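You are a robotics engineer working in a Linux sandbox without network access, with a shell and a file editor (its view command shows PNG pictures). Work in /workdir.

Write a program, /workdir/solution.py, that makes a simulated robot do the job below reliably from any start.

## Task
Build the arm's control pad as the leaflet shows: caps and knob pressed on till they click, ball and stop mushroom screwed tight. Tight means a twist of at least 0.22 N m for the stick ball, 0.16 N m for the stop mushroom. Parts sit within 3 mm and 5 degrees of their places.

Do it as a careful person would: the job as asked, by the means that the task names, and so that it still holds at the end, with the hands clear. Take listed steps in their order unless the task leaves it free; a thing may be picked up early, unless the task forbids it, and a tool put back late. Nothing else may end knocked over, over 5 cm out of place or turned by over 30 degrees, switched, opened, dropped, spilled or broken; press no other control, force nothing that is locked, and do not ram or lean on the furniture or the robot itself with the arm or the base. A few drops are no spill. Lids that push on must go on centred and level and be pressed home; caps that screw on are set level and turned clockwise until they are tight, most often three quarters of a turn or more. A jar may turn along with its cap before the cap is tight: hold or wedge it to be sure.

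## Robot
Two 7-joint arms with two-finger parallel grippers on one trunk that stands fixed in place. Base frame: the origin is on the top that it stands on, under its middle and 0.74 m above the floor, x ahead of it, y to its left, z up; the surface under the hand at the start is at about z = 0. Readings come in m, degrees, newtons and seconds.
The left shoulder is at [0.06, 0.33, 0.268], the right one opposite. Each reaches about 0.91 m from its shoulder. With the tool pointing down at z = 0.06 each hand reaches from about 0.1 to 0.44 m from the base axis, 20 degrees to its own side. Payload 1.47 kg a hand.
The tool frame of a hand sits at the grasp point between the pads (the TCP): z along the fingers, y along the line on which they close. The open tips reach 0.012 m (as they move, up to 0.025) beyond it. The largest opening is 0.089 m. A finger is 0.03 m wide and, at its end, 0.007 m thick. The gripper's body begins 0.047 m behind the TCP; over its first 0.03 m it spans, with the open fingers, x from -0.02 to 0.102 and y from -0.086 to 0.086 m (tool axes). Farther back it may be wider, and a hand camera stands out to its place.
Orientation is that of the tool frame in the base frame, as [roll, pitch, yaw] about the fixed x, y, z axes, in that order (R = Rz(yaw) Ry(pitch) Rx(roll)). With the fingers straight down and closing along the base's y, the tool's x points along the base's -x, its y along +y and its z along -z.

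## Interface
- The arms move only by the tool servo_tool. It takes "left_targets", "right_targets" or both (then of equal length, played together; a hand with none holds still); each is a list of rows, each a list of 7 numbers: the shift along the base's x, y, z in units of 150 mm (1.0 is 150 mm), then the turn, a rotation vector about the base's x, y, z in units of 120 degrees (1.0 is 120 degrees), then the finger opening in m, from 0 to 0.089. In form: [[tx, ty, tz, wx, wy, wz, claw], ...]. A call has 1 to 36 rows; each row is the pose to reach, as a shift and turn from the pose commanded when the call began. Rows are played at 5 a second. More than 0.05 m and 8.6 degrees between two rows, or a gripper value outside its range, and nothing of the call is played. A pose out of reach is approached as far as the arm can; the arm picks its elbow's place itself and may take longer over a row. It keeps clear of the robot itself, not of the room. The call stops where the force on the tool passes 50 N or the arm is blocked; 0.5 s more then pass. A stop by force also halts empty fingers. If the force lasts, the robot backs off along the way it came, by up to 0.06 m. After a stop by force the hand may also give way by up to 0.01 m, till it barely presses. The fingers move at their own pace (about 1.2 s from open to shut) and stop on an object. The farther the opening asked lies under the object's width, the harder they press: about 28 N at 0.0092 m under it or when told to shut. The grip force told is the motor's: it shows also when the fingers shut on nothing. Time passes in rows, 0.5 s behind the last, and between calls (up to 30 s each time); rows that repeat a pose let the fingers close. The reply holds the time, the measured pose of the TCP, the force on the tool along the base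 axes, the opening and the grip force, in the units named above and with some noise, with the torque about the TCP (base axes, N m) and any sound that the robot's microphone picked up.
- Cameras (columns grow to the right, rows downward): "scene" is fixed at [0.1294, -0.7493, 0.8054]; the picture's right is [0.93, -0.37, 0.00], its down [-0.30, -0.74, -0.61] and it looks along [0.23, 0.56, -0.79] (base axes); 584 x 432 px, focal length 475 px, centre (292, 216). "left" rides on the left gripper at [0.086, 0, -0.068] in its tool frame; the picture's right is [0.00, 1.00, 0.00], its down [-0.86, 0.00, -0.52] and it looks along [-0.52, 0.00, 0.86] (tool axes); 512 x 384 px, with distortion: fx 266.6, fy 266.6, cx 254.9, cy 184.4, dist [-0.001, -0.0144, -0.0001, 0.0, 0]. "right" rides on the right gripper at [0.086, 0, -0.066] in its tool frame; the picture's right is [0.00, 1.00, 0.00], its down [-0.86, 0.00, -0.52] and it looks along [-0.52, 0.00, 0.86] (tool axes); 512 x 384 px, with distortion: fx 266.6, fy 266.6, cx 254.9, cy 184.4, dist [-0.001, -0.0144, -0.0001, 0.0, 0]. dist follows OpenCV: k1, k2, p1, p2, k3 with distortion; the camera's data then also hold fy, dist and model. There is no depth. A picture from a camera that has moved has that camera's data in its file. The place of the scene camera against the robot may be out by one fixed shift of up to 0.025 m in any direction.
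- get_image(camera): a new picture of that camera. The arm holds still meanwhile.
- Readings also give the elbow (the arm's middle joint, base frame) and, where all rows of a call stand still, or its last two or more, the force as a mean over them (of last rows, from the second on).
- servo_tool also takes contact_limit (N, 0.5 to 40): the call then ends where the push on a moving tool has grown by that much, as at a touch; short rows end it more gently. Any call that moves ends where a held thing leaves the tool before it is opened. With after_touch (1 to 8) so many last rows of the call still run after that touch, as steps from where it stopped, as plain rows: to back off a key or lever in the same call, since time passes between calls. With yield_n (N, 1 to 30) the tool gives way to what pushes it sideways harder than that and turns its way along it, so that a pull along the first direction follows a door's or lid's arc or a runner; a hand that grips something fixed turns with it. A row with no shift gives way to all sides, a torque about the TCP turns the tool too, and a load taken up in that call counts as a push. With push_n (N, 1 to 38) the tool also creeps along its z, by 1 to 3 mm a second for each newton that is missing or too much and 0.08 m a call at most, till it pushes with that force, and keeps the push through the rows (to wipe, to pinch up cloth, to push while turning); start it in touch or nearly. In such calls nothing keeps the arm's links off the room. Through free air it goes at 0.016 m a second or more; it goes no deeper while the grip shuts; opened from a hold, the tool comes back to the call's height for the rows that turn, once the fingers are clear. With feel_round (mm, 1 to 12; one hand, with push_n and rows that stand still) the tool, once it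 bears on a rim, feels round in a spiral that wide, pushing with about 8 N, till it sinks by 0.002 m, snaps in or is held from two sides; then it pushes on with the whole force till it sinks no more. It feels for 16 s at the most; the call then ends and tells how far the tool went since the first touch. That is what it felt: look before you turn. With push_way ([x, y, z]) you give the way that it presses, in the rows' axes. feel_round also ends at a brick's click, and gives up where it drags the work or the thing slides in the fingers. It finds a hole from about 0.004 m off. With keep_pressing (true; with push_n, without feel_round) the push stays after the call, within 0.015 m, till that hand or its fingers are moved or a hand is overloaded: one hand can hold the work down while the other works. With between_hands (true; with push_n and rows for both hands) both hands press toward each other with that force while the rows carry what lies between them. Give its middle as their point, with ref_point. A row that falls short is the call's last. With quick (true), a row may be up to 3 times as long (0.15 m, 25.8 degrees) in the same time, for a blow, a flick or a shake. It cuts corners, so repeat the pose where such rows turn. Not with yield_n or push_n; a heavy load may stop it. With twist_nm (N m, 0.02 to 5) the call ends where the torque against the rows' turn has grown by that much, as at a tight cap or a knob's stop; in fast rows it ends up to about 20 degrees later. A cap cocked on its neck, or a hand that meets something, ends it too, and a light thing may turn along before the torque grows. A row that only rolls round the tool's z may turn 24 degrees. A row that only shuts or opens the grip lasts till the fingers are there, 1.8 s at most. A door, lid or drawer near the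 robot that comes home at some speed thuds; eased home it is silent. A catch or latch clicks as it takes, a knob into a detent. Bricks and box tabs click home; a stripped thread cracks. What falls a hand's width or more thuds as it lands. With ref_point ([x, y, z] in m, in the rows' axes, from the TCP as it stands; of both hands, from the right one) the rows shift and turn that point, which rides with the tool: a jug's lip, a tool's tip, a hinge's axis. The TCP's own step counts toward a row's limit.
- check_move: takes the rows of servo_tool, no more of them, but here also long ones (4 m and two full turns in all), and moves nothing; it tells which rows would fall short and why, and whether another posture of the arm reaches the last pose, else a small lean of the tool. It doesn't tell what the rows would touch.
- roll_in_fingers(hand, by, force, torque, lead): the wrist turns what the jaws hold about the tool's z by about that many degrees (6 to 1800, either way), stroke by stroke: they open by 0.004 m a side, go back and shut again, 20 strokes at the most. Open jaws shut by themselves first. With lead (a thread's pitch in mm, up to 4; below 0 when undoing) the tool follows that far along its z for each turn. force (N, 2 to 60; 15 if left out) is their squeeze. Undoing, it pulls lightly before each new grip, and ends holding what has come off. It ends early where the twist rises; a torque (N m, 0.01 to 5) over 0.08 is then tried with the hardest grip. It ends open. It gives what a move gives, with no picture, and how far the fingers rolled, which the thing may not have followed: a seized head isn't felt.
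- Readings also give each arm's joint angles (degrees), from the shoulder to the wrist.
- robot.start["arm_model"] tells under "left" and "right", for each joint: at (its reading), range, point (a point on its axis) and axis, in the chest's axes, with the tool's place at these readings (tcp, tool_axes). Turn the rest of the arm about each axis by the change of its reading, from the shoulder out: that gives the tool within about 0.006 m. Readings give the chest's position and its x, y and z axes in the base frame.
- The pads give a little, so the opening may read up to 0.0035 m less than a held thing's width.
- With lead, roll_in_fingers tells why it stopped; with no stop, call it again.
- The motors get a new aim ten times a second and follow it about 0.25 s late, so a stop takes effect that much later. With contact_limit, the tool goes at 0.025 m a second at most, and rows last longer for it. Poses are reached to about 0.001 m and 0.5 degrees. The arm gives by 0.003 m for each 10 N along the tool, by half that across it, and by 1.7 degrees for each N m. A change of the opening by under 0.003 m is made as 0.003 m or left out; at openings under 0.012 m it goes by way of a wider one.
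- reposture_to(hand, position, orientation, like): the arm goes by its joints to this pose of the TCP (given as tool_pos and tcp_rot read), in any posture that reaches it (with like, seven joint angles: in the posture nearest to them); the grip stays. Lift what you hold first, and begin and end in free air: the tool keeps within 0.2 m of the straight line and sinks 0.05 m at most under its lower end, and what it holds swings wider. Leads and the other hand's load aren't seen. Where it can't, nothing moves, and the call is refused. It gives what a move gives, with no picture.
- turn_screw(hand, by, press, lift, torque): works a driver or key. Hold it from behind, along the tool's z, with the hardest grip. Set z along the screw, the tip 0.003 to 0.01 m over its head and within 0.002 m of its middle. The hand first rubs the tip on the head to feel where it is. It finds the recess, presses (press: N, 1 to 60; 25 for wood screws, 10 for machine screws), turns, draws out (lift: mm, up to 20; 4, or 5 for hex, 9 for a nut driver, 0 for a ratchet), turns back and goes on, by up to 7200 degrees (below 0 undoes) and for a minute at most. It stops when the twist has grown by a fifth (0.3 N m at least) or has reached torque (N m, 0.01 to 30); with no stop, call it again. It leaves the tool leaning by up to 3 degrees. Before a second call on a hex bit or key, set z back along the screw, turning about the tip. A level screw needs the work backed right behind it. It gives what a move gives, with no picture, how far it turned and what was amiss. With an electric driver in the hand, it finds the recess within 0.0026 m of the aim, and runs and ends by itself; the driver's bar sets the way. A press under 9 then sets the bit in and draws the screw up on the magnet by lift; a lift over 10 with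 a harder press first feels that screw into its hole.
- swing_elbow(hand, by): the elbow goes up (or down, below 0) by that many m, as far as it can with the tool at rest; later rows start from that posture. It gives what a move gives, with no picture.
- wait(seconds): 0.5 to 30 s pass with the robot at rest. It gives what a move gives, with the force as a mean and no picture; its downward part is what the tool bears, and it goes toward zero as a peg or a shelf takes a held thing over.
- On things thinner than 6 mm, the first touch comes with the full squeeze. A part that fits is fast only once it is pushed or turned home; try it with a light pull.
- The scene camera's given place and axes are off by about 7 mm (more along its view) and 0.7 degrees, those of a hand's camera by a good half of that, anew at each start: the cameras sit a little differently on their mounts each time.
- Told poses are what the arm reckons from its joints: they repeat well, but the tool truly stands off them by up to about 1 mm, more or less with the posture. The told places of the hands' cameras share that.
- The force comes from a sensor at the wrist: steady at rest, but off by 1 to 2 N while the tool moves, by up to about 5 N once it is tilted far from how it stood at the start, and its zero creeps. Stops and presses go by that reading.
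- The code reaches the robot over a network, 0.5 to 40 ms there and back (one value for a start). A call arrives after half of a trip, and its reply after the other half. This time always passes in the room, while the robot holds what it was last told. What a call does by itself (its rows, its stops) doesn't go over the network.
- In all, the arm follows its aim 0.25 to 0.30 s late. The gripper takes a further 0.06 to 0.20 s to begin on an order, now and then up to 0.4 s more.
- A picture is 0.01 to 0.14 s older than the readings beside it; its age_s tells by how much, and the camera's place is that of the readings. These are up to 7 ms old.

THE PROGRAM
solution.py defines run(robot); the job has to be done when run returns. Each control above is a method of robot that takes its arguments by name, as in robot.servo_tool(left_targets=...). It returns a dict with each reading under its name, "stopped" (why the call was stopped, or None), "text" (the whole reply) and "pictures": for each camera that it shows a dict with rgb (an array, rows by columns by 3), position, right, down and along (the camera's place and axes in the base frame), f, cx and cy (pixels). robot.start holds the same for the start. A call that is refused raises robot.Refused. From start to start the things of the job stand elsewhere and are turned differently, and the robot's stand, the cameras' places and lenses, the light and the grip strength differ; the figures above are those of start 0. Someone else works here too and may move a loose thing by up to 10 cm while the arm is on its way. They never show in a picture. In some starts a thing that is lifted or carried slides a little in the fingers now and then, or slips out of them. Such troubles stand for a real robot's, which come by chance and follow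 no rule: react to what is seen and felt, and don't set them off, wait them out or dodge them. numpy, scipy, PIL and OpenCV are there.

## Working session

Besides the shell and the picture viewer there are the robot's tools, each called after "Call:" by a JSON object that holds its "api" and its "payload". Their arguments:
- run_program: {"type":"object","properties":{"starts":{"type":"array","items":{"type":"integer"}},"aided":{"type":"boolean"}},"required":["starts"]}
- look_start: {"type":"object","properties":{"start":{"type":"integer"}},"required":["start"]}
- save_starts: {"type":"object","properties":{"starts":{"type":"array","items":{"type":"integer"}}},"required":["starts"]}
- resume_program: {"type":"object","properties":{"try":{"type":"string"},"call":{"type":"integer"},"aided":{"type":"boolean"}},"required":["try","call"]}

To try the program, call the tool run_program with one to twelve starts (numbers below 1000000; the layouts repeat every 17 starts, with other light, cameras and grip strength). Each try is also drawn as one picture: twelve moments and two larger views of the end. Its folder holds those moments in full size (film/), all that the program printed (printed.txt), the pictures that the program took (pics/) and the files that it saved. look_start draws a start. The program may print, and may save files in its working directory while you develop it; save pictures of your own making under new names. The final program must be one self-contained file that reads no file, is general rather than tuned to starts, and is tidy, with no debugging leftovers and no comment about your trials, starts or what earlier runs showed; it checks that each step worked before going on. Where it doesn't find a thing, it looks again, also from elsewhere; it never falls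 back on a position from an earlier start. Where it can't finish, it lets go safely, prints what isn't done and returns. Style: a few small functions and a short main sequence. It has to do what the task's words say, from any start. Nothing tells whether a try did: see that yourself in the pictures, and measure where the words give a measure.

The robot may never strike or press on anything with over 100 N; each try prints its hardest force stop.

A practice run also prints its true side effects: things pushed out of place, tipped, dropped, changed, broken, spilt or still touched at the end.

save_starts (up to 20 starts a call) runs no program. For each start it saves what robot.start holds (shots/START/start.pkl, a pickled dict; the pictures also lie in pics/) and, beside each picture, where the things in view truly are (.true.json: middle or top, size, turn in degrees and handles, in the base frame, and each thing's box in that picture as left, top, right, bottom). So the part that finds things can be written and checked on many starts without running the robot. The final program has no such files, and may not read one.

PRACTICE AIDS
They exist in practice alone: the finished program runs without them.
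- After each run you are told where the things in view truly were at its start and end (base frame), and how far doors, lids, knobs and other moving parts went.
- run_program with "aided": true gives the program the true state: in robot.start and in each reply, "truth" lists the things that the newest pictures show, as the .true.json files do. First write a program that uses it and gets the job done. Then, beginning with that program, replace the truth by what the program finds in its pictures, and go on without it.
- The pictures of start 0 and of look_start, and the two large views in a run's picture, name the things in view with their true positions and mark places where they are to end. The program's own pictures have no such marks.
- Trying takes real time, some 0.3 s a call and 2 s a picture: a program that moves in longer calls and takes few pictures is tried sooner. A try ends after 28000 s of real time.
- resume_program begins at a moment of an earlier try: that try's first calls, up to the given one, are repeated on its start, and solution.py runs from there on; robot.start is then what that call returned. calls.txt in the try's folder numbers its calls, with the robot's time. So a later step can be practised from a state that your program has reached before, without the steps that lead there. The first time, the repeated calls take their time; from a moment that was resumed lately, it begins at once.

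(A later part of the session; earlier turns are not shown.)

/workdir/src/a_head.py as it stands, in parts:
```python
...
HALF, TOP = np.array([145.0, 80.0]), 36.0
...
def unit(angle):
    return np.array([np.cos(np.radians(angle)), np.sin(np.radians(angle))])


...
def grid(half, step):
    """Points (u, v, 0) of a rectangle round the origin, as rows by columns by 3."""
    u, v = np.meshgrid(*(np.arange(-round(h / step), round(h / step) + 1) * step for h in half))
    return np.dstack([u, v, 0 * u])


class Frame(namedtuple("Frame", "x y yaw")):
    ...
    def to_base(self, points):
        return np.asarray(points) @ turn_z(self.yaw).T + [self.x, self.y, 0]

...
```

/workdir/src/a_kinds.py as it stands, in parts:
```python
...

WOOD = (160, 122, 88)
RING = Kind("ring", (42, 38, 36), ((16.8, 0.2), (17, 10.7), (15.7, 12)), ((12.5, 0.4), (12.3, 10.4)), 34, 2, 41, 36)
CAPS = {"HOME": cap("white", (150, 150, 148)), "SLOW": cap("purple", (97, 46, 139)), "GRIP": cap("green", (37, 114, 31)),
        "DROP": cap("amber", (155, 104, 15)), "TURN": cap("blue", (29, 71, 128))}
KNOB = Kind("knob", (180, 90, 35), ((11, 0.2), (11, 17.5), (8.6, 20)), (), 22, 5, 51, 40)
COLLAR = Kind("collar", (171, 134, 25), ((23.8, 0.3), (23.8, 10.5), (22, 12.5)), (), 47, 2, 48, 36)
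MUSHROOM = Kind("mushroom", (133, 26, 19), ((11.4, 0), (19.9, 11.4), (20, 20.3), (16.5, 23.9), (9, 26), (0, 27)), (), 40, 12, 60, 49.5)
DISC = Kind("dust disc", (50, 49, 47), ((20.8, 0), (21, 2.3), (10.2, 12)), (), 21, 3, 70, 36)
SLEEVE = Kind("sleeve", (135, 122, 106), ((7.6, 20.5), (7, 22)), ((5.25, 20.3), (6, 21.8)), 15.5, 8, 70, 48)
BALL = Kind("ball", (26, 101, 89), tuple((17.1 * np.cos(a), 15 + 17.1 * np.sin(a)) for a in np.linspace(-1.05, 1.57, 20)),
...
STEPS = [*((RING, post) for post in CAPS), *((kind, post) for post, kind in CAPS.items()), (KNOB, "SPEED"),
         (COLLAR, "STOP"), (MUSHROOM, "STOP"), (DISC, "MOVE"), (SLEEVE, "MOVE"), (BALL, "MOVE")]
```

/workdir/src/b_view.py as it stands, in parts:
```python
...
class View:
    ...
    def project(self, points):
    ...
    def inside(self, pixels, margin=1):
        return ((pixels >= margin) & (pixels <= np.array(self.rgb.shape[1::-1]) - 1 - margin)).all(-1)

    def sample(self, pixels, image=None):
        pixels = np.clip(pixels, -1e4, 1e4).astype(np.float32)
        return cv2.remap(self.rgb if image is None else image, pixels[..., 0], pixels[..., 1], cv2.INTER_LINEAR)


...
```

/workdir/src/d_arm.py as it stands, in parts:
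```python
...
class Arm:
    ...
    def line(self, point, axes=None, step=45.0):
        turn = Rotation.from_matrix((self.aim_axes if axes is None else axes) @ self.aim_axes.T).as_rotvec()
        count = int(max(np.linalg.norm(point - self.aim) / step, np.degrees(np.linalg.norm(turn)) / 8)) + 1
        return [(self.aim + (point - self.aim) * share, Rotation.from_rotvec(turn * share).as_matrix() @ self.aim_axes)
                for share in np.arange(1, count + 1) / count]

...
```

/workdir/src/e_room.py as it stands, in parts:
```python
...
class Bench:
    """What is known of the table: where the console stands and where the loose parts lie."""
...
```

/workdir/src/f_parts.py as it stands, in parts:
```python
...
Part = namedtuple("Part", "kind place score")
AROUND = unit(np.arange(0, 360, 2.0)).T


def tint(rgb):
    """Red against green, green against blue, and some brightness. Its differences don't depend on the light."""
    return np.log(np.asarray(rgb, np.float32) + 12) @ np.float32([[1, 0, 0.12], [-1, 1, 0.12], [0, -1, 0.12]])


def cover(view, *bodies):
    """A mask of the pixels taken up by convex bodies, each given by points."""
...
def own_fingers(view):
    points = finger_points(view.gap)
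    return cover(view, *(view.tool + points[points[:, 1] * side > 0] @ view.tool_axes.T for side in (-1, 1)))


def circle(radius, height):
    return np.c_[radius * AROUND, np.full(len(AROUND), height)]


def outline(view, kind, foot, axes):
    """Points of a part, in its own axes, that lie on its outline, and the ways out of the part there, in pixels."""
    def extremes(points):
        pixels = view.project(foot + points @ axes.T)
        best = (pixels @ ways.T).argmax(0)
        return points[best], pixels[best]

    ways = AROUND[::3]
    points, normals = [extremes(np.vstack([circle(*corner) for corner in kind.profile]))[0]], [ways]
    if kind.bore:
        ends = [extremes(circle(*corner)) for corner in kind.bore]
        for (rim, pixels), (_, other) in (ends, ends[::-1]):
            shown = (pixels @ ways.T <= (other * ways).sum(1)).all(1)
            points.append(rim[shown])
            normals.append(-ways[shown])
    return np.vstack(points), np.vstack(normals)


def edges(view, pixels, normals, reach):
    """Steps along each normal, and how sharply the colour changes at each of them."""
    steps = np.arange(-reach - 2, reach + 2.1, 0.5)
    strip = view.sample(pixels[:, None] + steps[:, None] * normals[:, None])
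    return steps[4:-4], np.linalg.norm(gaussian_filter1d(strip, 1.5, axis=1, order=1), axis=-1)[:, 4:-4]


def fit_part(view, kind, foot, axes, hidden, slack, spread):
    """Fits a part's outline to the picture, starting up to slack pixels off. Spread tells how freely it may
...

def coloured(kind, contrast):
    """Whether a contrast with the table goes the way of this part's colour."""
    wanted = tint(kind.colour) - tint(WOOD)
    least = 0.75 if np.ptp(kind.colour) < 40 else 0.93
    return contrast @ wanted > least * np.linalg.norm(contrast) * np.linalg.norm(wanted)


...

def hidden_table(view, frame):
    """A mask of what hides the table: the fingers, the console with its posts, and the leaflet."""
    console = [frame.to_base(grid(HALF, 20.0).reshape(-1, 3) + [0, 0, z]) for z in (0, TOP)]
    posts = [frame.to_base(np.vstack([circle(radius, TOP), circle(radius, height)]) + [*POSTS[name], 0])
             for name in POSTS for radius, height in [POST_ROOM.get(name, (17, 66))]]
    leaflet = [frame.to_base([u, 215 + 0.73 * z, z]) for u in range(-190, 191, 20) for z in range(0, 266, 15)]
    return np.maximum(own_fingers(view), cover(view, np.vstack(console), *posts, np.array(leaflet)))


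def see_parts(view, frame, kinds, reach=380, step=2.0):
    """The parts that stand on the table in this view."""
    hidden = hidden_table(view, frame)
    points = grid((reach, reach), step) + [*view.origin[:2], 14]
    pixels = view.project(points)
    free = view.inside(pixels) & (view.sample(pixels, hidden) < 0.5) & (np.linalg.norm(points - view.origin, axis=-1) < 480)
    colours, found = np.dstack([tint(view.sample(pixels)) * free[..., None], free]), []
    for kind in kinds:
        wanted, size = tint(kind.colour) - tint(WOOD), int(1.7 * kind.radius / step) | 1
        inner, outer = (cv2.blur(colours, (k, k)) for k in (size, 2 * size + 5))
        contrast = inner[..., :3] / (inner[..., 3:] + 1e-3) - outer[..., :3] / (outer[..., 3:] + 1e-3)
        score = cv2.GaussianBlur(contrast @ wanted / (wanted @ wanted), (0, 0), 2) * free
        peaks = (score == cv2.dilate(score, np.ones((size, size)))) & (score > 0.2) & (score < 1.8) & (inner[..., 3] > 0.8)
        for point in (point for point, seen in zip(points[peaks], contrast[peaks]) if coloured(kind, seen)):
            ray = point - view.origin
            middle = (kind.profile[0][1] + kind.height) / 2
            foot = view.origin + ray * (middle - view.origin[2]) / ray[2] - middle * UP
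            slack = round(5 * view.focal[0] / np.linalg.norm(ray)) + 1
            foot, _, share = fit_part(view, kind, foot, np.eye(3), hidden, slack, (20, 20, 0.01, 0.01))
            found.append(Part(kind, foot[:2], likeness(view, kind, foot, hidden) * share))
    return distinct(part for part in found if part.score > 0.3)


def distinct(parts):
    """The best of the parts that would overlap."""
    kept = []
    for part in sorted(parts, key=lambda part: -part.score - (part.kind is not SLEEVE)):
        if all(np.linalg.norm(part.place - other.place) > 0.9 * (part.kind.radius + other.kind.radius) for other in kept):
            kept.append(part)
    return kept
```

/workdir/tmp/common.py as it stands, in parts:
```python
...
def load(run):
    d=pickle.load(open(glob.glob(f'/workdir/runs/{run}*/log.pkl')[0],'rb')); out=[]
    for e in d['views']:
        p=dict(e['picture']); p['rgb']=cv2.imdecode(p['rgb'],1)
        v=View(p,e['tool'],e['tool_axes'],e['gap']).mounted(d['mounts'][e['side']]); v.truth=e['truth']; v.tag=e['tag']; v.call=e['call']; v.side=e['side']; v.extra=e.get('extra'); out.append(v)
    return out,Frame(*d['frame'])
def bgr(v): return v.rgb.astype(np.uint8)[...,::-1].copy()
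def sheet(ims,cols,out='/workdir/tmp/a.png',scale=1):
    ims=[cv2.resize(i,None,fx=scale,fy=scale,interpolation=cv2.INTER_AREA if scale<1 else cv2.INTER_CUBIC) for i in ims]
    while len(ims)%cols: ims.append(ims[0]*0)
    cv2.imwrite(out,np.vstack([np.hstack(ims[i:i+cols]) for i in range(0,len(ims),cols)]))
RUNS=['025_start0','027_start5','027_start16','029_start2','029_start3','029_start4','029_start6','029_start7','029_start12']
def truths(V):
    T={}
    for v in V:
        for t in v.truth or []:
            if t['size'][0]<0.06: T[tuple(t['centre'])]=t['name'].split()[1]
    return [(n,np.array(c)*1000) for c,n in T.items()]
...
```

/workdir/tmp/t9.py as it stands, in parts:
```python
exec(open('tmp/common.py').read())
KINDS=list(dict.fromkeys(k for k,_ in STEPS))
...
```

View /workdir/tmp/a.png

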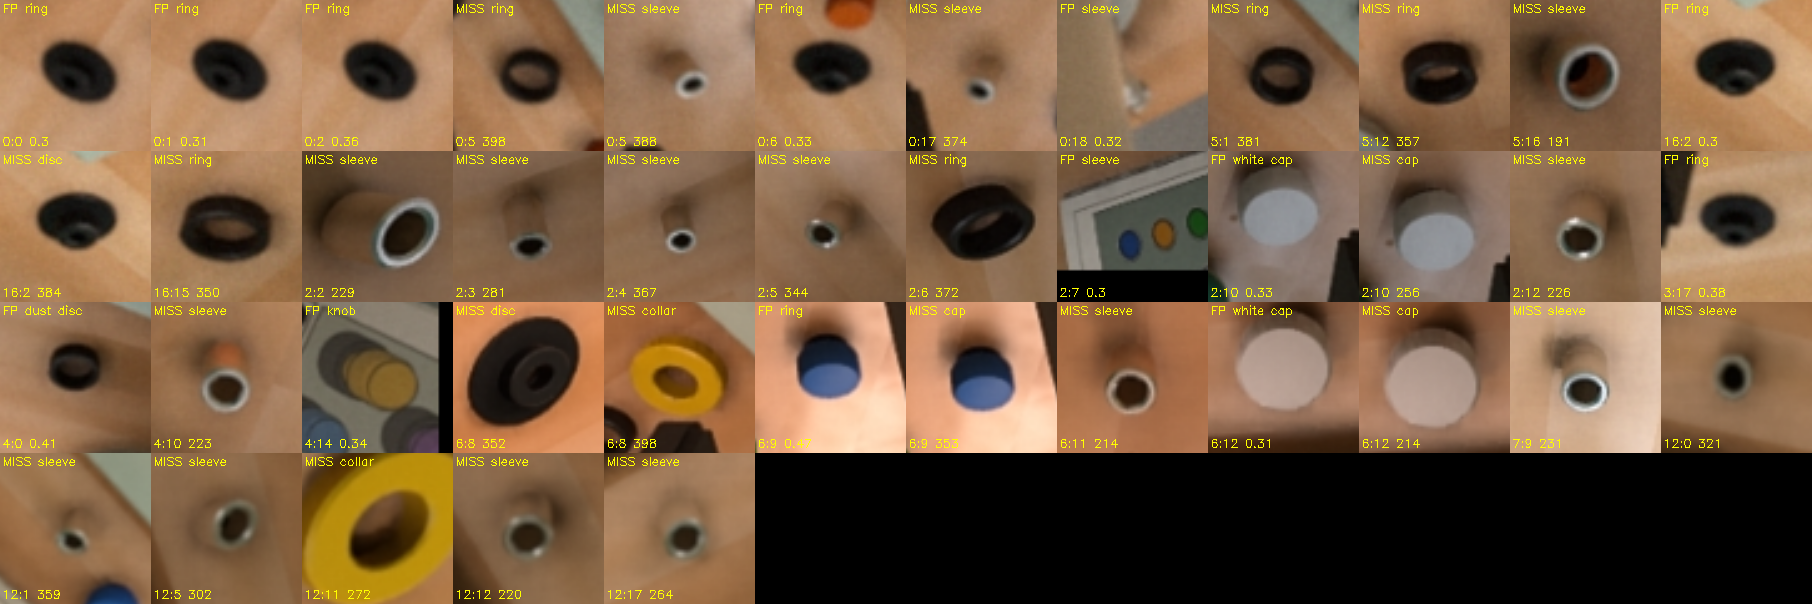

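View /workdir/start0/pics/000_scene.png

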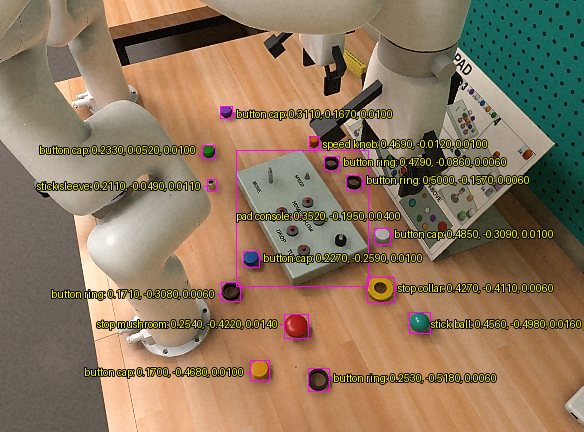

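```bash
cd /workdir && python3 - <<'E'
import re
s=open('src/f_parts.py').read()
s=s.replace('''def edges(view, pixels, normals, reach):
    """Steps along each normal, and how sharply the colour changes at each of them."""
    steps = np.arange(-reach - 2, reach + 2.1, 0.5)
    strip = view.sample(pixels[:, None] + steps[:, None] * normals[:, None])
''','''def edges(view, pixels, normals, reach, by_tint):
    """Steps along each normal, and how sharply the colour changes at each of them."""
    steps = np.arange(-reach - 2, reach + 2.1, 0.5)
    strip = view.sample(pixels[:, None] + steps[:, None] * normals[:, None])
    strip = tint(strip) if by_tint else strip
''').replace("edges(view, pixels, normals, reach)\n        rows","edges(view, pixels, normals, reach, fit is None)\n        rows")
a=s.index("def coloured"); b=s.index("def hidden_table")
s=s[:a]+'''def coloured(colour, contrast):
    """Whether a contrast with the table goes the way of this colour."""
    wanted = tint(colour) - tint(WOOD)
    least = 0.75 if np.ptp(colour) < 40 else 0.9
    return contrast @ wanted > least * np.linalg.norm(contrast) * np.linalg.norm(wanted)


def likeness(view, kind, foot, hidden):
    """How much of a standing part's outline has the part's colour inside and the table's outside."""
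    points, normals = outline(view, kind, foot, np.eye(3))
    pixels, outside = view.project(foot + points), np.arange(len(points)) < len(WAYS)
    scale = view.focal[0] / np.linalg.norm(foot - view.origin)
    inner, outer = (pixels + side * scale * normals for side in (-1 if kind is SLEEVE else -2, 3))
    shown = view.inside(outer) & (view.sample(outer[None], hidden)[0] < 0.5)
    contrast = (tint(view.sample(inner[None])) - tint(view.sample(outer[None])))[0]
    if shown.mean() < 0.7 or not coloured(kind.colour, np.median(contrast[shown & outside], axis=0)):
        return 0.0
    wanted = tint(kind.colour) - np.where(outside[:, None], tint(WOOD), tint(SHADE if kind is SLEEVE else WOOD))
    alike = np.clip((contrast * wanted).sum(1) / (wanted ** 2).sum(1) / 0.4, 0, 1)
    return min(alike[shown].mean(), alike[shown & outside].mean())


'''+s[b:]
s=s.replace("AROUND = unit(np.arange(0, 360, 2.0)).T\n","AROUND = unit(np.arange(0, 360, 2.0)).T\nWAYS = AROUND[::3]\n").replace("    ways = AROUND[::3]\n","")
s=s.replace("ways.T","WAYS.T").replace("[ways]","[WAYS]").replace("* ways)","* WAYS)").replace("-ways[","-WAYS[")
s=s.replace("        wanted, size = tint(kind.colour) - tint(WOOD), int(1.7 * kind.radius / step) | 1\n",
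"        colour, radius = (SHADE, 4) if kind is SLEEVE else (kind.colour, kind.radius)\n        wanted, size = tint(colour) - tint(WOOD), int(1.7 * radius / step) | 1\n")
s=s.replace("(0, 0), 2) * free","(0, 0), size / 6) * free").replace("(score < 1.8)","(score < 3)").replace("coloured(kind, seen)","coloured(colour, seen)").replace("round(5 * view","round(7 * view")
s=s.replace("215 + 0.73 * z, z]) for u in range(-190, 191, 20)","205 + 0.73 * z, z]) for u in range(-220, 221, 20)")
open('src/f_parts.py','w').write(s)
s=open('src/a_kinds.py').read()
s=s.replace("WOOD = (160, 122, 88)","WOOD, SHADE = (160, 122, 88), (55, 42, 30)").replace("((23.8, 0.3), (23.8, 10.5), (22, 12.5))","((23.6, 0.8), (23.7, 10.6), (22.6, 12.5))")
open('src/a_kinds.py','w').write(s)
E
python3 tmp/t9.py > tmp/t9.txt; tail -14 tmp/t9.txt; grep -c FP tmp/t9.txt; grep MISS tmp/t9.txt | awk '{print $4}' | sort | uniq -c
```

```text
029_start12 12 MISS sleeve [431.  96.] 220 [256. 150.]
029_start12 s/view 1.29
white cap 126 score [0.51 0.61 0.74 0.86] err [1.18 2.51 3.75]
ring 200 score [0.48 0.62 0.71 0.78] err [1.04 2.53 4.78]
mushroom 57 score [0.51 0.62 0.76 0.82] err [1.56 2.39 2.86]
sleeve 42 score [0.31 0.35 0.38 0.5 ] err [1.2  2.94 4.02]
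blue cap 2 score [0.85 0.85 0.87 0.88] err [1.31 1.51 1.53]
amber cap 40 score [0.37 0.41 0.73 0.82] err [1.52 2.99 3.57]
dust disc 26 score [0.93 0.95 1.   1.  ] err [1.12 2.48 2.85]
purple cap 43 score [0.82 0.84 0.93 0.95] err [1.06 2.32 2.64]
green cap 69 score [0.67 0.77 0.86 0.92] err [1.02 2.37 3.08]
ball 53 score [0.57 0.66 0.73 0.85] err [0.96 2.18 3.14]
collar 36 score [0.52 0.57 0.66 0.78] err [1.66 3.17 3.69]
knob 20 score [0.83 0.87 0.97 1.  ] err [0.67 1.31 1.33]
13
      1 cap
      2 disc
      8 ring
      5 sleeve
```

View /workdir/tmp/a.png

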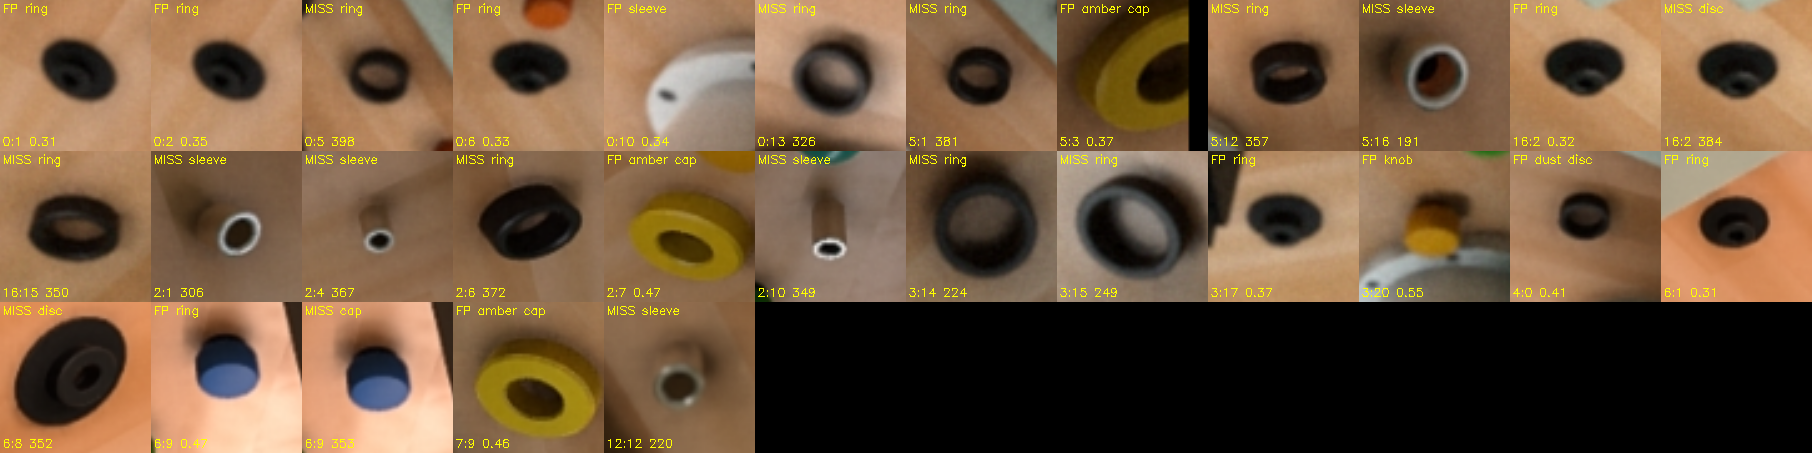

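```bash
cd /workdir && cat > tmp/t12.py <<'E'
exec(open('tmp/common.py').read())
import matplotlib; matplotlib.use('Agg'); import matplotlib.pyplot as plt
K={'ring':RING,'cap':CAPS['HOME'],'knob':KNOB,'collar':COLLAR,'mushroom':MUSHROOM,'disc':DISC,'sleeve':SLEEVE,'ball':BALL}
R=[]
for run in RUNS:
    V,f=load(run); T=truths(V)
    for i,v in enumerate(V):
        hid=hidden_table(v,f)
        free=hid<.5; tab=np.median(v.rgb[free],0)
        for n,c in T:
            k=K[n]; px=v.project(circle(22,c[2])+[*c[:2],0])
            if v.inside(px,3).all() and v.sample(px[None],hid).max()<.5 and np.linalg.norm(c-v.origin)<450:
                foot,_,sh=fit_part(v,k,np.r_[c[:2],0],np.eye(3),hid,3,(20,20,.01,.01))
                r={'ring':14.5,'cap':9,'knob':6,'collar':19,'mushroom':14,'disc':14,'sleeve':6.5,'ball':12}[n]
                z={'mushroom':24,'disc':8,'ball':27}.get(n,k.height)
                col=np.median(v.sample(v.project(foot+circle(r,z))[None])[0],0)
                loc=np.median(v.sample(v.project(foot+circle(k.radius+14,5))[None])[0],0)
                R.append((n,run,i,col,loc,tab,sh))
pickle.dump(R,open('tmp/cols.pkl','wb'))
fig,ax=plt.subplots(2,3,figsize=(18,11))
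for j,name in enumerate(['abs','local','view']):
    for n,run,i,col,loc,tab,sh in R:
        L=np.log(col+12)-[0*np.log(tab),np.log(loc+12)-np.log(np.array(WOOD)+12),np.log(tab+12)-np.log(np.array(WOOD)+12)][j]
        m={'sleeve':'x','disc':'s','collar':'^','knob':'v'}.get(n,'o')
        ax[0,j].scatter(L[0]-L[1],L[1]-L[2],color=col/255,marker=m,s=14); ax[1,j].scatter(L[0]-L[2],L.mean(),color=col/255,marker=m,s=14)
    ax[0,j].set_title(name); ax[0,j].grid(); ax[1,j].grid()
plt.tight_layout(); plt.savefig('tmp/a.png',dpi=85)
E
python3 tmp/t12.py
```

```text
Traceback (most recent call last):
  File "/workdir/tmp/t12.py", line 2, in <module>
    import matplotlib; matplotlib.use('Agg'); import matplotlib.pyplot as plt
    ^^^^^^^^^^^^^^^^^
ModuleNotFoundError: No module named 'matplotlib'
```

View /workdir/tmp/a.png

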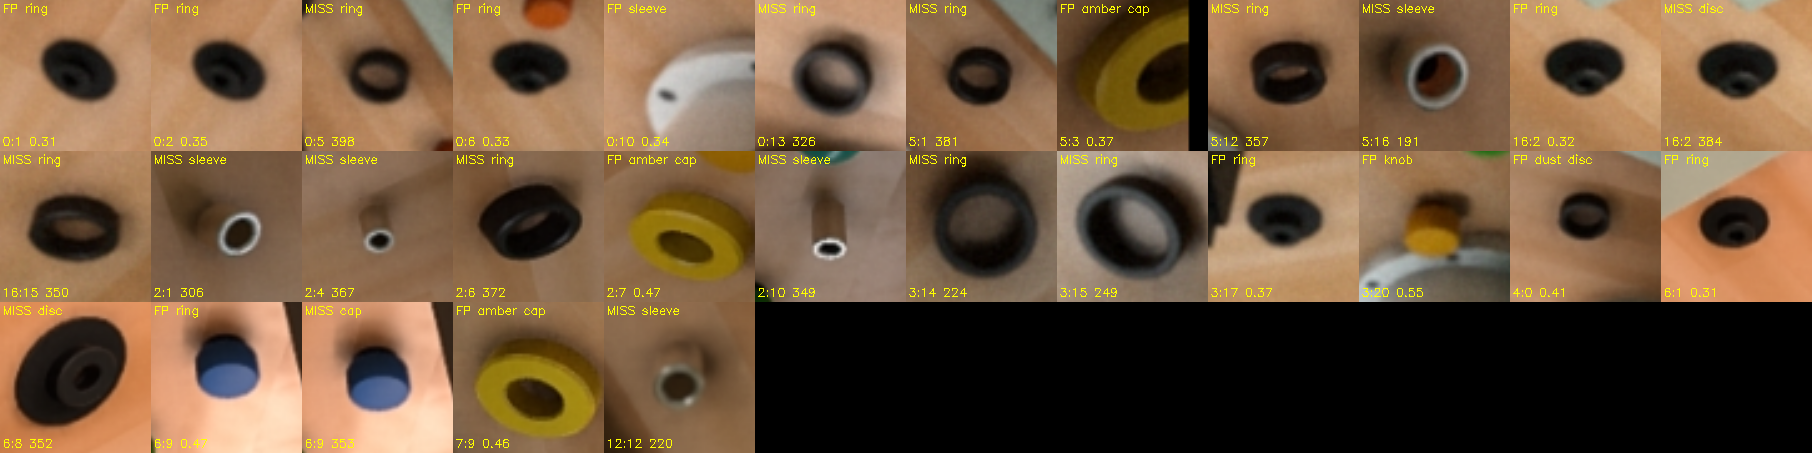

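```bash
cd /workdir && sed -i '/matplotlib/d; /^fig,ax/,$d' tmp/t12.py && cat >> tmp/t12.py <<'E'
ims=[np.full((440,480,3),255,np.uint8) for _ in range(6)]
for j,name in enumerate(['abs','local','view']):
    for im in (ims[j],ims[j+3]):
        for g in np.arange(-2,2.1,.5): cv2.line(im,(int(220+g*120),0),(int(220+g*120),440),(225,)*3); cv2.line(im,(0,int(290-g*120)),(480,int(290-g*120)),(225,)*3)
        cv2.putText(im,name,(5,15),0,.5,0)
    for n,run,i,col,loc,tab,sh in R:
        L=np.log(col+12)-[0*np.log(tab),np.log(loc+12)-np.log(np.array(WOOD)+12),np.log(tab+12)-np.log(np.array(WOOD)+12)][j]
        m={'sleeve':1,'disc':4,'collar':5,'knob':6}.get(n,3)
        for im,(x,y) in ((ims[j],(L[0]-L[1],L[1]-L[2])),(ims[j+3],((L[0]-L[2])*.8,L.mean()-4))):
            cv2.drawMarker(im,(int(220+x*120),int(290-y*120)),tuple(map(float,col[::-1])),m,6)
sheet(ims,3)
E
python3 tmp/t12.py
```

```text
(no output)
```

View /workdir/tmp/a.png

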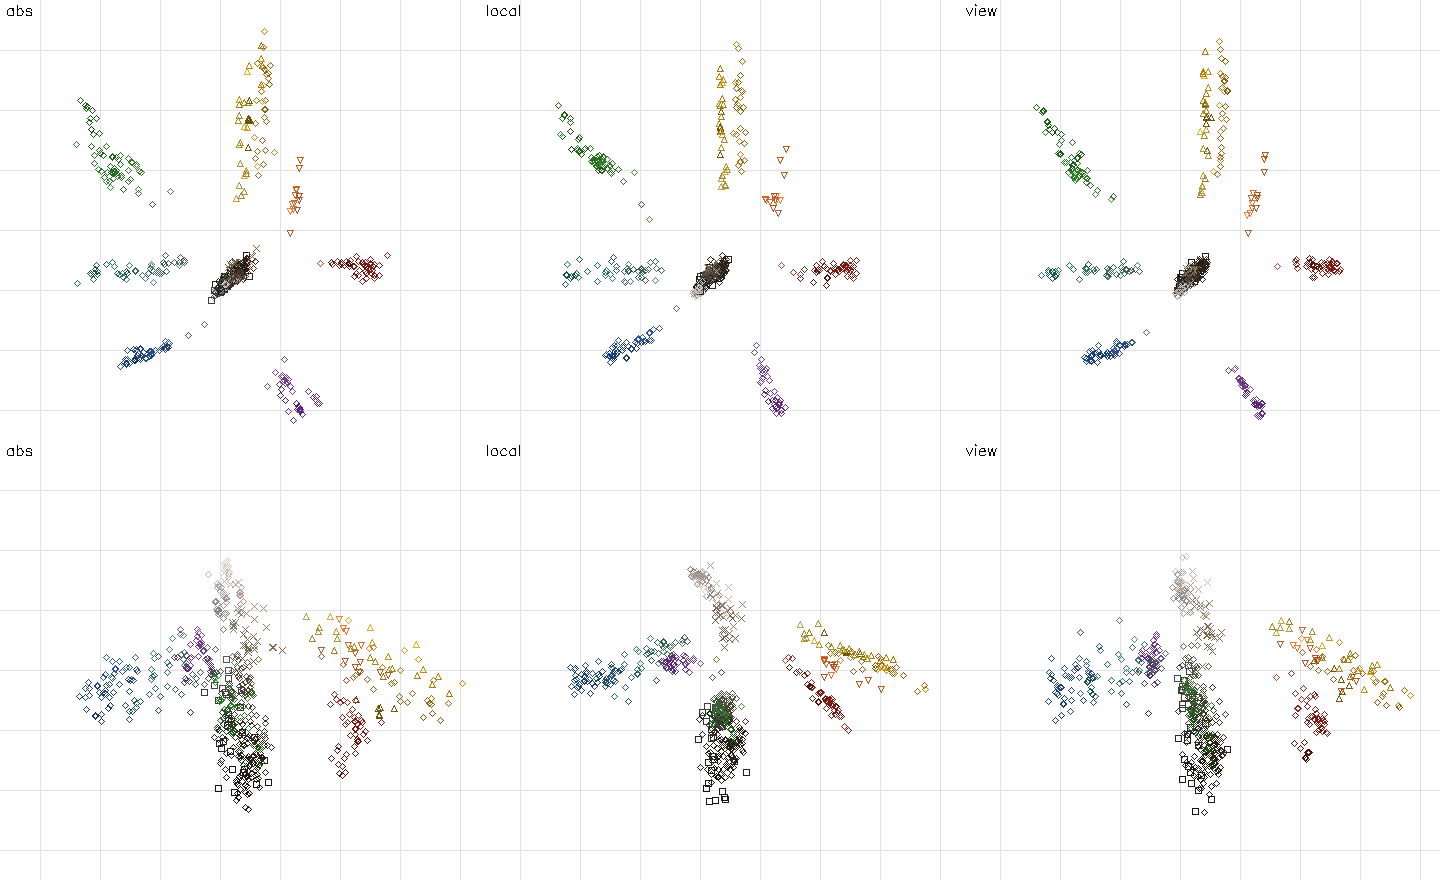

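```bash
cd /workdir && python3 - <<'E'
s=open('src/f_parts.py').read()
s=s.replace("def edges(view, pixels, normals, reach, by_tint)","def edges(view, pixels, normals, reach)").replace("    strip = tint(strip) if by_tint else strip\n","").replace(", reach, fit is None)",", reach)")
a=s.index("def coloured")
s=s[:a]+'''def hidden_table(view, frame):
    """A mask of what hides the table: the fingers, the robot's feet, the console with its posts, and the leaflet."""
    console = [frame.to_base(grid(HALF, 20.0).reshape(-1, 3) + [0, 0, z]) for z in (0, TOP)]
    leaflet = [frame.to_base([u, 205 + 0.73 * z, z]) for u in range(-220, 221, 20) for z in range(0, 266, 15)]
    pillars = [np.vstack([circle(radius, z) for z in np.linspace(TOP if height < 105 else 0, height, 5)]) + [x, y, 0]
               for x, y, radius, height in Bench(frame).pillars()]
    return np.maximum(own_fingers(view), cover(view, np.vstack(console), np.array(leaflet), *pillars))


def sort_colours(view, table):
    """For each pixel the nearest of the parts' colours, judged against the table round it."""
    plain = np.where(table[..., None], view.rgb, np.median(view.rgb[table], axis=0)).astype(np.uint8)
    light = cv2.resize(cv2.medianBlur(plain[::4, ::4].copy(), 31), plain.shape[1::-1])
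    seen = tint(cv2.GaussianBlur(view.rgb, (0, 0), 0.7) * WOOD / (light + 1.0))
    shades = tint([np.multiply(colour, shade) + glare for colour in COLOURS for shade, glare in looks(colour)])
    return ((shades ** 2).sum(1) - 2 * seen @ shades.T).argmin(-1) // 4


def looks(colour):
    """How much of a colour, and how much white with it, may be seen in shade and in glare."""
    if colour == WOOD:
        return (0.62, 0), (0.8, 0), (1, 0), (1.2, 0)
    return ((0.8, 0), (0.9, 0), (1, 0), (1.2, 0)) if min(colour) > 100 else ((0.55, 0), (1, 0), (1.15, -10), (0.9, 25))


def on_plane(view, pixel, height):
    """The point on the table under where a pixel's ray crosses this height."""
    ray = view.axes @ [*cv2.undistortPoints(np.reshape((pixel - view.centre) / view.focal, (1, 1, 2)), np.eye(3), np.array(view.dist, float)).ravel(), 1]
    return (view.origin + ray * (height - view.origin[2]) / min(ray[2], -1e-3)) * [1, 1, 0]


def see_coloured(view, kind, mask, hidden):
    """The parts of one kind among the patches of its colour."""
    for contour in cv2.findContours(mask.astype(np.uint8), cv2.RETR_EXTERNAL, cv2.CHAIN_APPROX_SIMPLE)[0]:
        patch = cv2.moments(cv2.convexHull(contour))
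        if patch["m00"] < 60:
            continue
        foot = on_plane(view, np.array([patch["m10"], patch["m01"]]) / patch["m00"], kind.height * (0.85 if kind is CAPS["HOME"] else 0.5))
        scale = view.focal[0] / np.linalg.norm(foot - view.origin)
        due = cv2.contourArea(np.float32(view.project(foot + outline(view, kind, foot, np.eye(3))[0][:len(WAYS)])))
        if scale > 0.5 and 0.4 < patch["m00"] / due < 1.7:
            foot, _, share = fit_part(view, kind, foot, np.eye(3), hidden, round(3 * scale) + 1, (20, 20, 0.01, 0.01))
            points, normals = outline(view, kind, foot, np.eye(3))
            inner, outer = (view.sample((view.project(foot + points) + off * scale * normals)[None], np.float32(mask))[0] for off in (-2, 4))
            yield Part(kind, foot[:2], np.sqrt(share * np.mean(inner * (1 - outer))))


def see_sleeves(view, hidden, step=0.8):
    """The sleeve mirrors the table, so only its pale rim round a dark hole shows."""
    points = grid((350, 350), step) + [*view.origin[:2], SLEEVE.height - 0.5]
    pixels = view.project(points)
    pale = view.sample(pixels) @ np.float32([-0.3, 0.3, 1])
    radii = np.linalg.norm(grid((11, 11), step), axis=-1)
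    pattern = np.float32(np.interp(radii, [3.5, 6.3, 7, 9], [-1, 1, 1, 0]))
    score = cv2.matchTemplate(np.pad(pale, len(pattern) // 2), pattern, cv2.TM_CCOEFF_NORMED)
    score *= view.inside(pixels, 12) & (view.sample(pixels, hidden) < 0.5) & (cv2.filter2D(pale, -1, pattern - pattern.mean()) > 8 * pattern.std() * pattern.size)
    for peak in zip(*np.nonzero((score == cv2.dilate(score, np.ones((21, 21)))) & (score > 0.5))):
        yield Part(SLEEVE, fit_part(view, SLEEVE, points[peak] * [1, 1, 0], np.eye(3), hidden, 1, (20, 20, 0.01, 0.01))[0][:2], score[peak])


def see_parts(view, frame):
    """The parts that stand on the table in this view."""
    hidden = hidden_table(view, frame)
    table = (cover(view, frame.to_base(grid((500, 340), 20.0).reshape(-1, 3))) > hidden)
    if table.sum() < 3000:
        return []
    colours = sort_colours(view, table)
    found = [part for kind in KINDS if kind is not SLEEVE
             for part in see_coloured(view, kind, table & (colours == COLOURS.index(kind.colour)), hidden)]
    return distinct(part for part in [*found, *see_sleeves(view, 1 - np.float32(table))] if part.score > 0.5)


def distinct(parts):
    """The best of the parts that would overlap."""
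    kept = []
    for part in sorted(parts, key=lambda part: -part.score - (part.kind is not SLEEVE)):
        if all(np.linalg.norm(part.place - other.place) > 0.9 * (part.kind.radius + other.kind.radius) for other in kept):
            kept.append(part)
    return kept
'''
open('src/f_parts.py','w').write(s)
s=open('src/a_kinds.py').read()
s=s.replace("WOOD, SHADE = (160, 122, 88), (55, 42, 30)","WOOD, BLACK = (160, 122, 88), (44, 40, 37)").replace("(42, 38, 36)","BLACK").replace("(50, 49, 47)","BLACK").replace("(135, 122, 106)","WOOD").replace("(150, 150, 148)","(180, 178, 175)")
s+="KINDS = list(dict.fromkeys(kind for kind, _ in STEPS))\nCOLOURS = list(dict.fromkeys(kind.colour for kind in KINDS))\n"
open('src/a_kinds.py','w').write(s)
E
cat > tmp/t9.py <<'E'
exec(open('tmp/common.py').read())
import collections
good=collections.defaultdict(list); ims=[]
for run in sys.argv[1:] or RUNS:
    V,f=load(run); T=truths(V); t0=time.time(); names=collections.defaultdict(collections.Counter)
    for i,v in enumerate(V):
        P=see_parts(v,f); hid=hidden_table(v,f); bad=[]
        for p in P:
            m=[(np.linalg.norm(c[:2]-p.place),j) for j,(n,c) in enumerate(T) if n in p.kind.name]; d=min(m)[0] if m else 99
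            if d<5: good[p.kind.name].append((p.score,d)); names[min(m)[1]][p.kind.name]+=1
            elif p.kind is KNOB and not any(n=='knob' for n,c in T) and p.score>.7: pass
            else: bad.append(('FP',p.kind.name,p.place.round(),round(float(p.score),2),v.project([*p.place,10]).round()))
        for n,c in T:
            px=v.project(circle(22,c[2])+[*c[:2],0])
            if v.inside(px,3).all() and v.sample(px[None],hid).max()<.5 and np.linalg.norm(c-v.origin)<400 and not any(n in p.kind.name and np.linalg.norm(c[:2]-p.place)<5 for p in P):
                bad.append(('MISS',n,c[:2],round(np.linalg.norm(c-v.origin)),v.project(c).round()))
        for b in bad:
            print(run,i,*b); im=v.sample(b[-1]+grid((30,30),.4)[...,:2]).astype(np.uint8)[...,::-1].copy()
            cv2.putText(im,f'{b[0]} {b[1]}',(2,12),0,.4,(0,255,255)); cv2.putText(im,f'{run[9:]}:{i} {b[3]}',(2,145),0,.4,(0,255,255)); ims.append(im)
    print(run,'s/view',round((time.time()-t0)/len(V),2),[dict(c) for c in names.values() if len(c)>1])
for k,g in good.items(): g=np.array(g); print(k,len(g),'score',np.percentile(g[:,0],[0,5,25,50]),'err',np.percentile(g[:,1],[50,95,100]))
sheet(ims[:96],12)
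E
python3 tmp/t9.py > tmp/t9.txt; grep -v 'FP\|MISS' tmp/t9.txt; grep -c FP tmp/t9.txt; grep MISS tmp/t9.txt | awk '{print $4}' | sort | uniq -c
```

```text
025_start0 s/view 1.01 []
027_start5 s/view 1.07 []
027_start16 s/view 1.09 []
029_start2 s/view 0.89 []
029_start3 s/view 0.8 [{'blue cap': 7, 'white cap': 2}]
029_start4 s/view 0.78 []
029_start6 s/view 1.04 []
029_start7 s/view 0.78 []
029_start12 s/view 0.99 []
mushroom 68 score [0.54 0.6  0.76 0.82] err [1.62 2.45 4.1 ]
ring 256 score [0.5  0.53 0.63 0.73] err [1.07 2.61 4.79]
green cap 78 score [0.5  0.65 0.79 0.91] err [1.1  2.49 3.72]
blue cap 71 score [0.51 0.54 0.68 0.81] err [1.09 2.43 2.76]
dust disc 46 score [0.51 0.52 0.64 0.77] err [1.28 3.01 4.03]
sleeve 58 score [0.53 0.63 0.72 0.8 ] err [1.36 3.89 4.1 ]
white cap 67 score [0.52 0.58 0.65 0.7 ] err [1.18 2.38 4.84]
collar 36 score [0.51 0.52 0.58 0.66] err [1.47 3.03 3.68]
purple cap 49 score [0.66 0.7  0.87 0.92] err [1.12 2.46 2.87]
amber cap 46 score [0.51 0.57 0.65 0.72] err [1.52 3.49 3.63]
ball 57 score [0.5  0.53 0.62 0.7 ] err [1.   2.2  3.14]
knob 26 score [0.71 0.78 0.91 0.97] err [0.67 1.33 1.66]
12
      4 cap
      3 collar
      1 disc
      1 ring
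```

View /workdir/tmp/a.png

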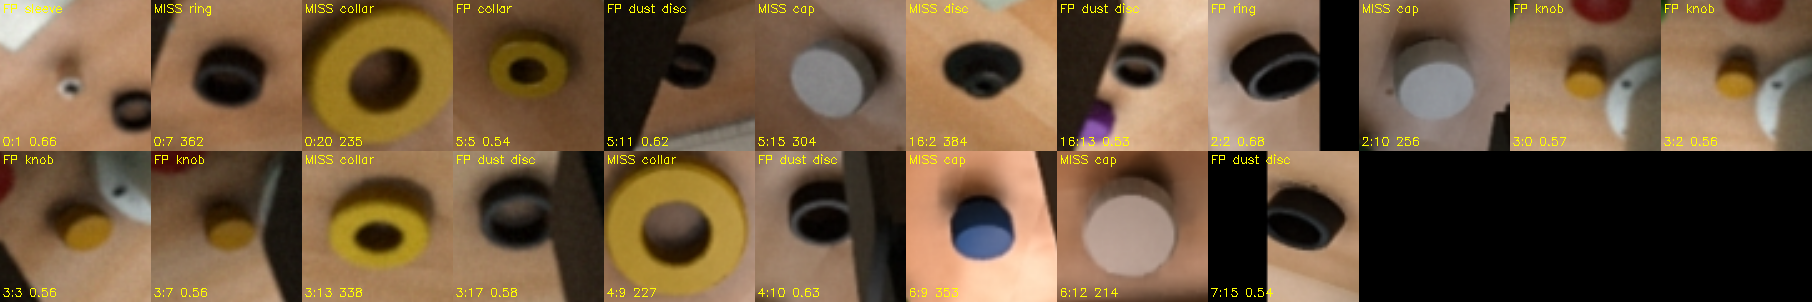

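```bash
cd /workdir && cat > tmp/t13.py <<'E'
exec(open('tmp/common.py').read())
ims=[]
for run,i in [a.split(':') for a in sys.argv[1:]]:
    V,f=load([r for r in RUNS if r.endswith('start'+run)][0] if '_' not in run else run); v=V[int(i)]
    hidden=hidden_table(v,f); table=(cover(v,f.to_base(grid((500,340),20.0).reshape(-1,3)))>hidden)
    c=sort_colours(v,table); im=np.uint8(COLOURS)[c][...,::-1].copy(); im[~table]//=2
    a=bgr(v)
    for p in see_parts(v,f): cv2.putText(a,f'{p.kind.name[:5]} {p.score:.2f}',tuple(v.project([*p.place,10]).astype(int).tolist()),0,.4,(0,255,255))
    ims+=[a,im]
sheet(ims,4,scale=.9)
E
python3 tmp/t13.py 3:3 4:9 6:12 2:10 3:13 3:15
```

```text
(no output)
```

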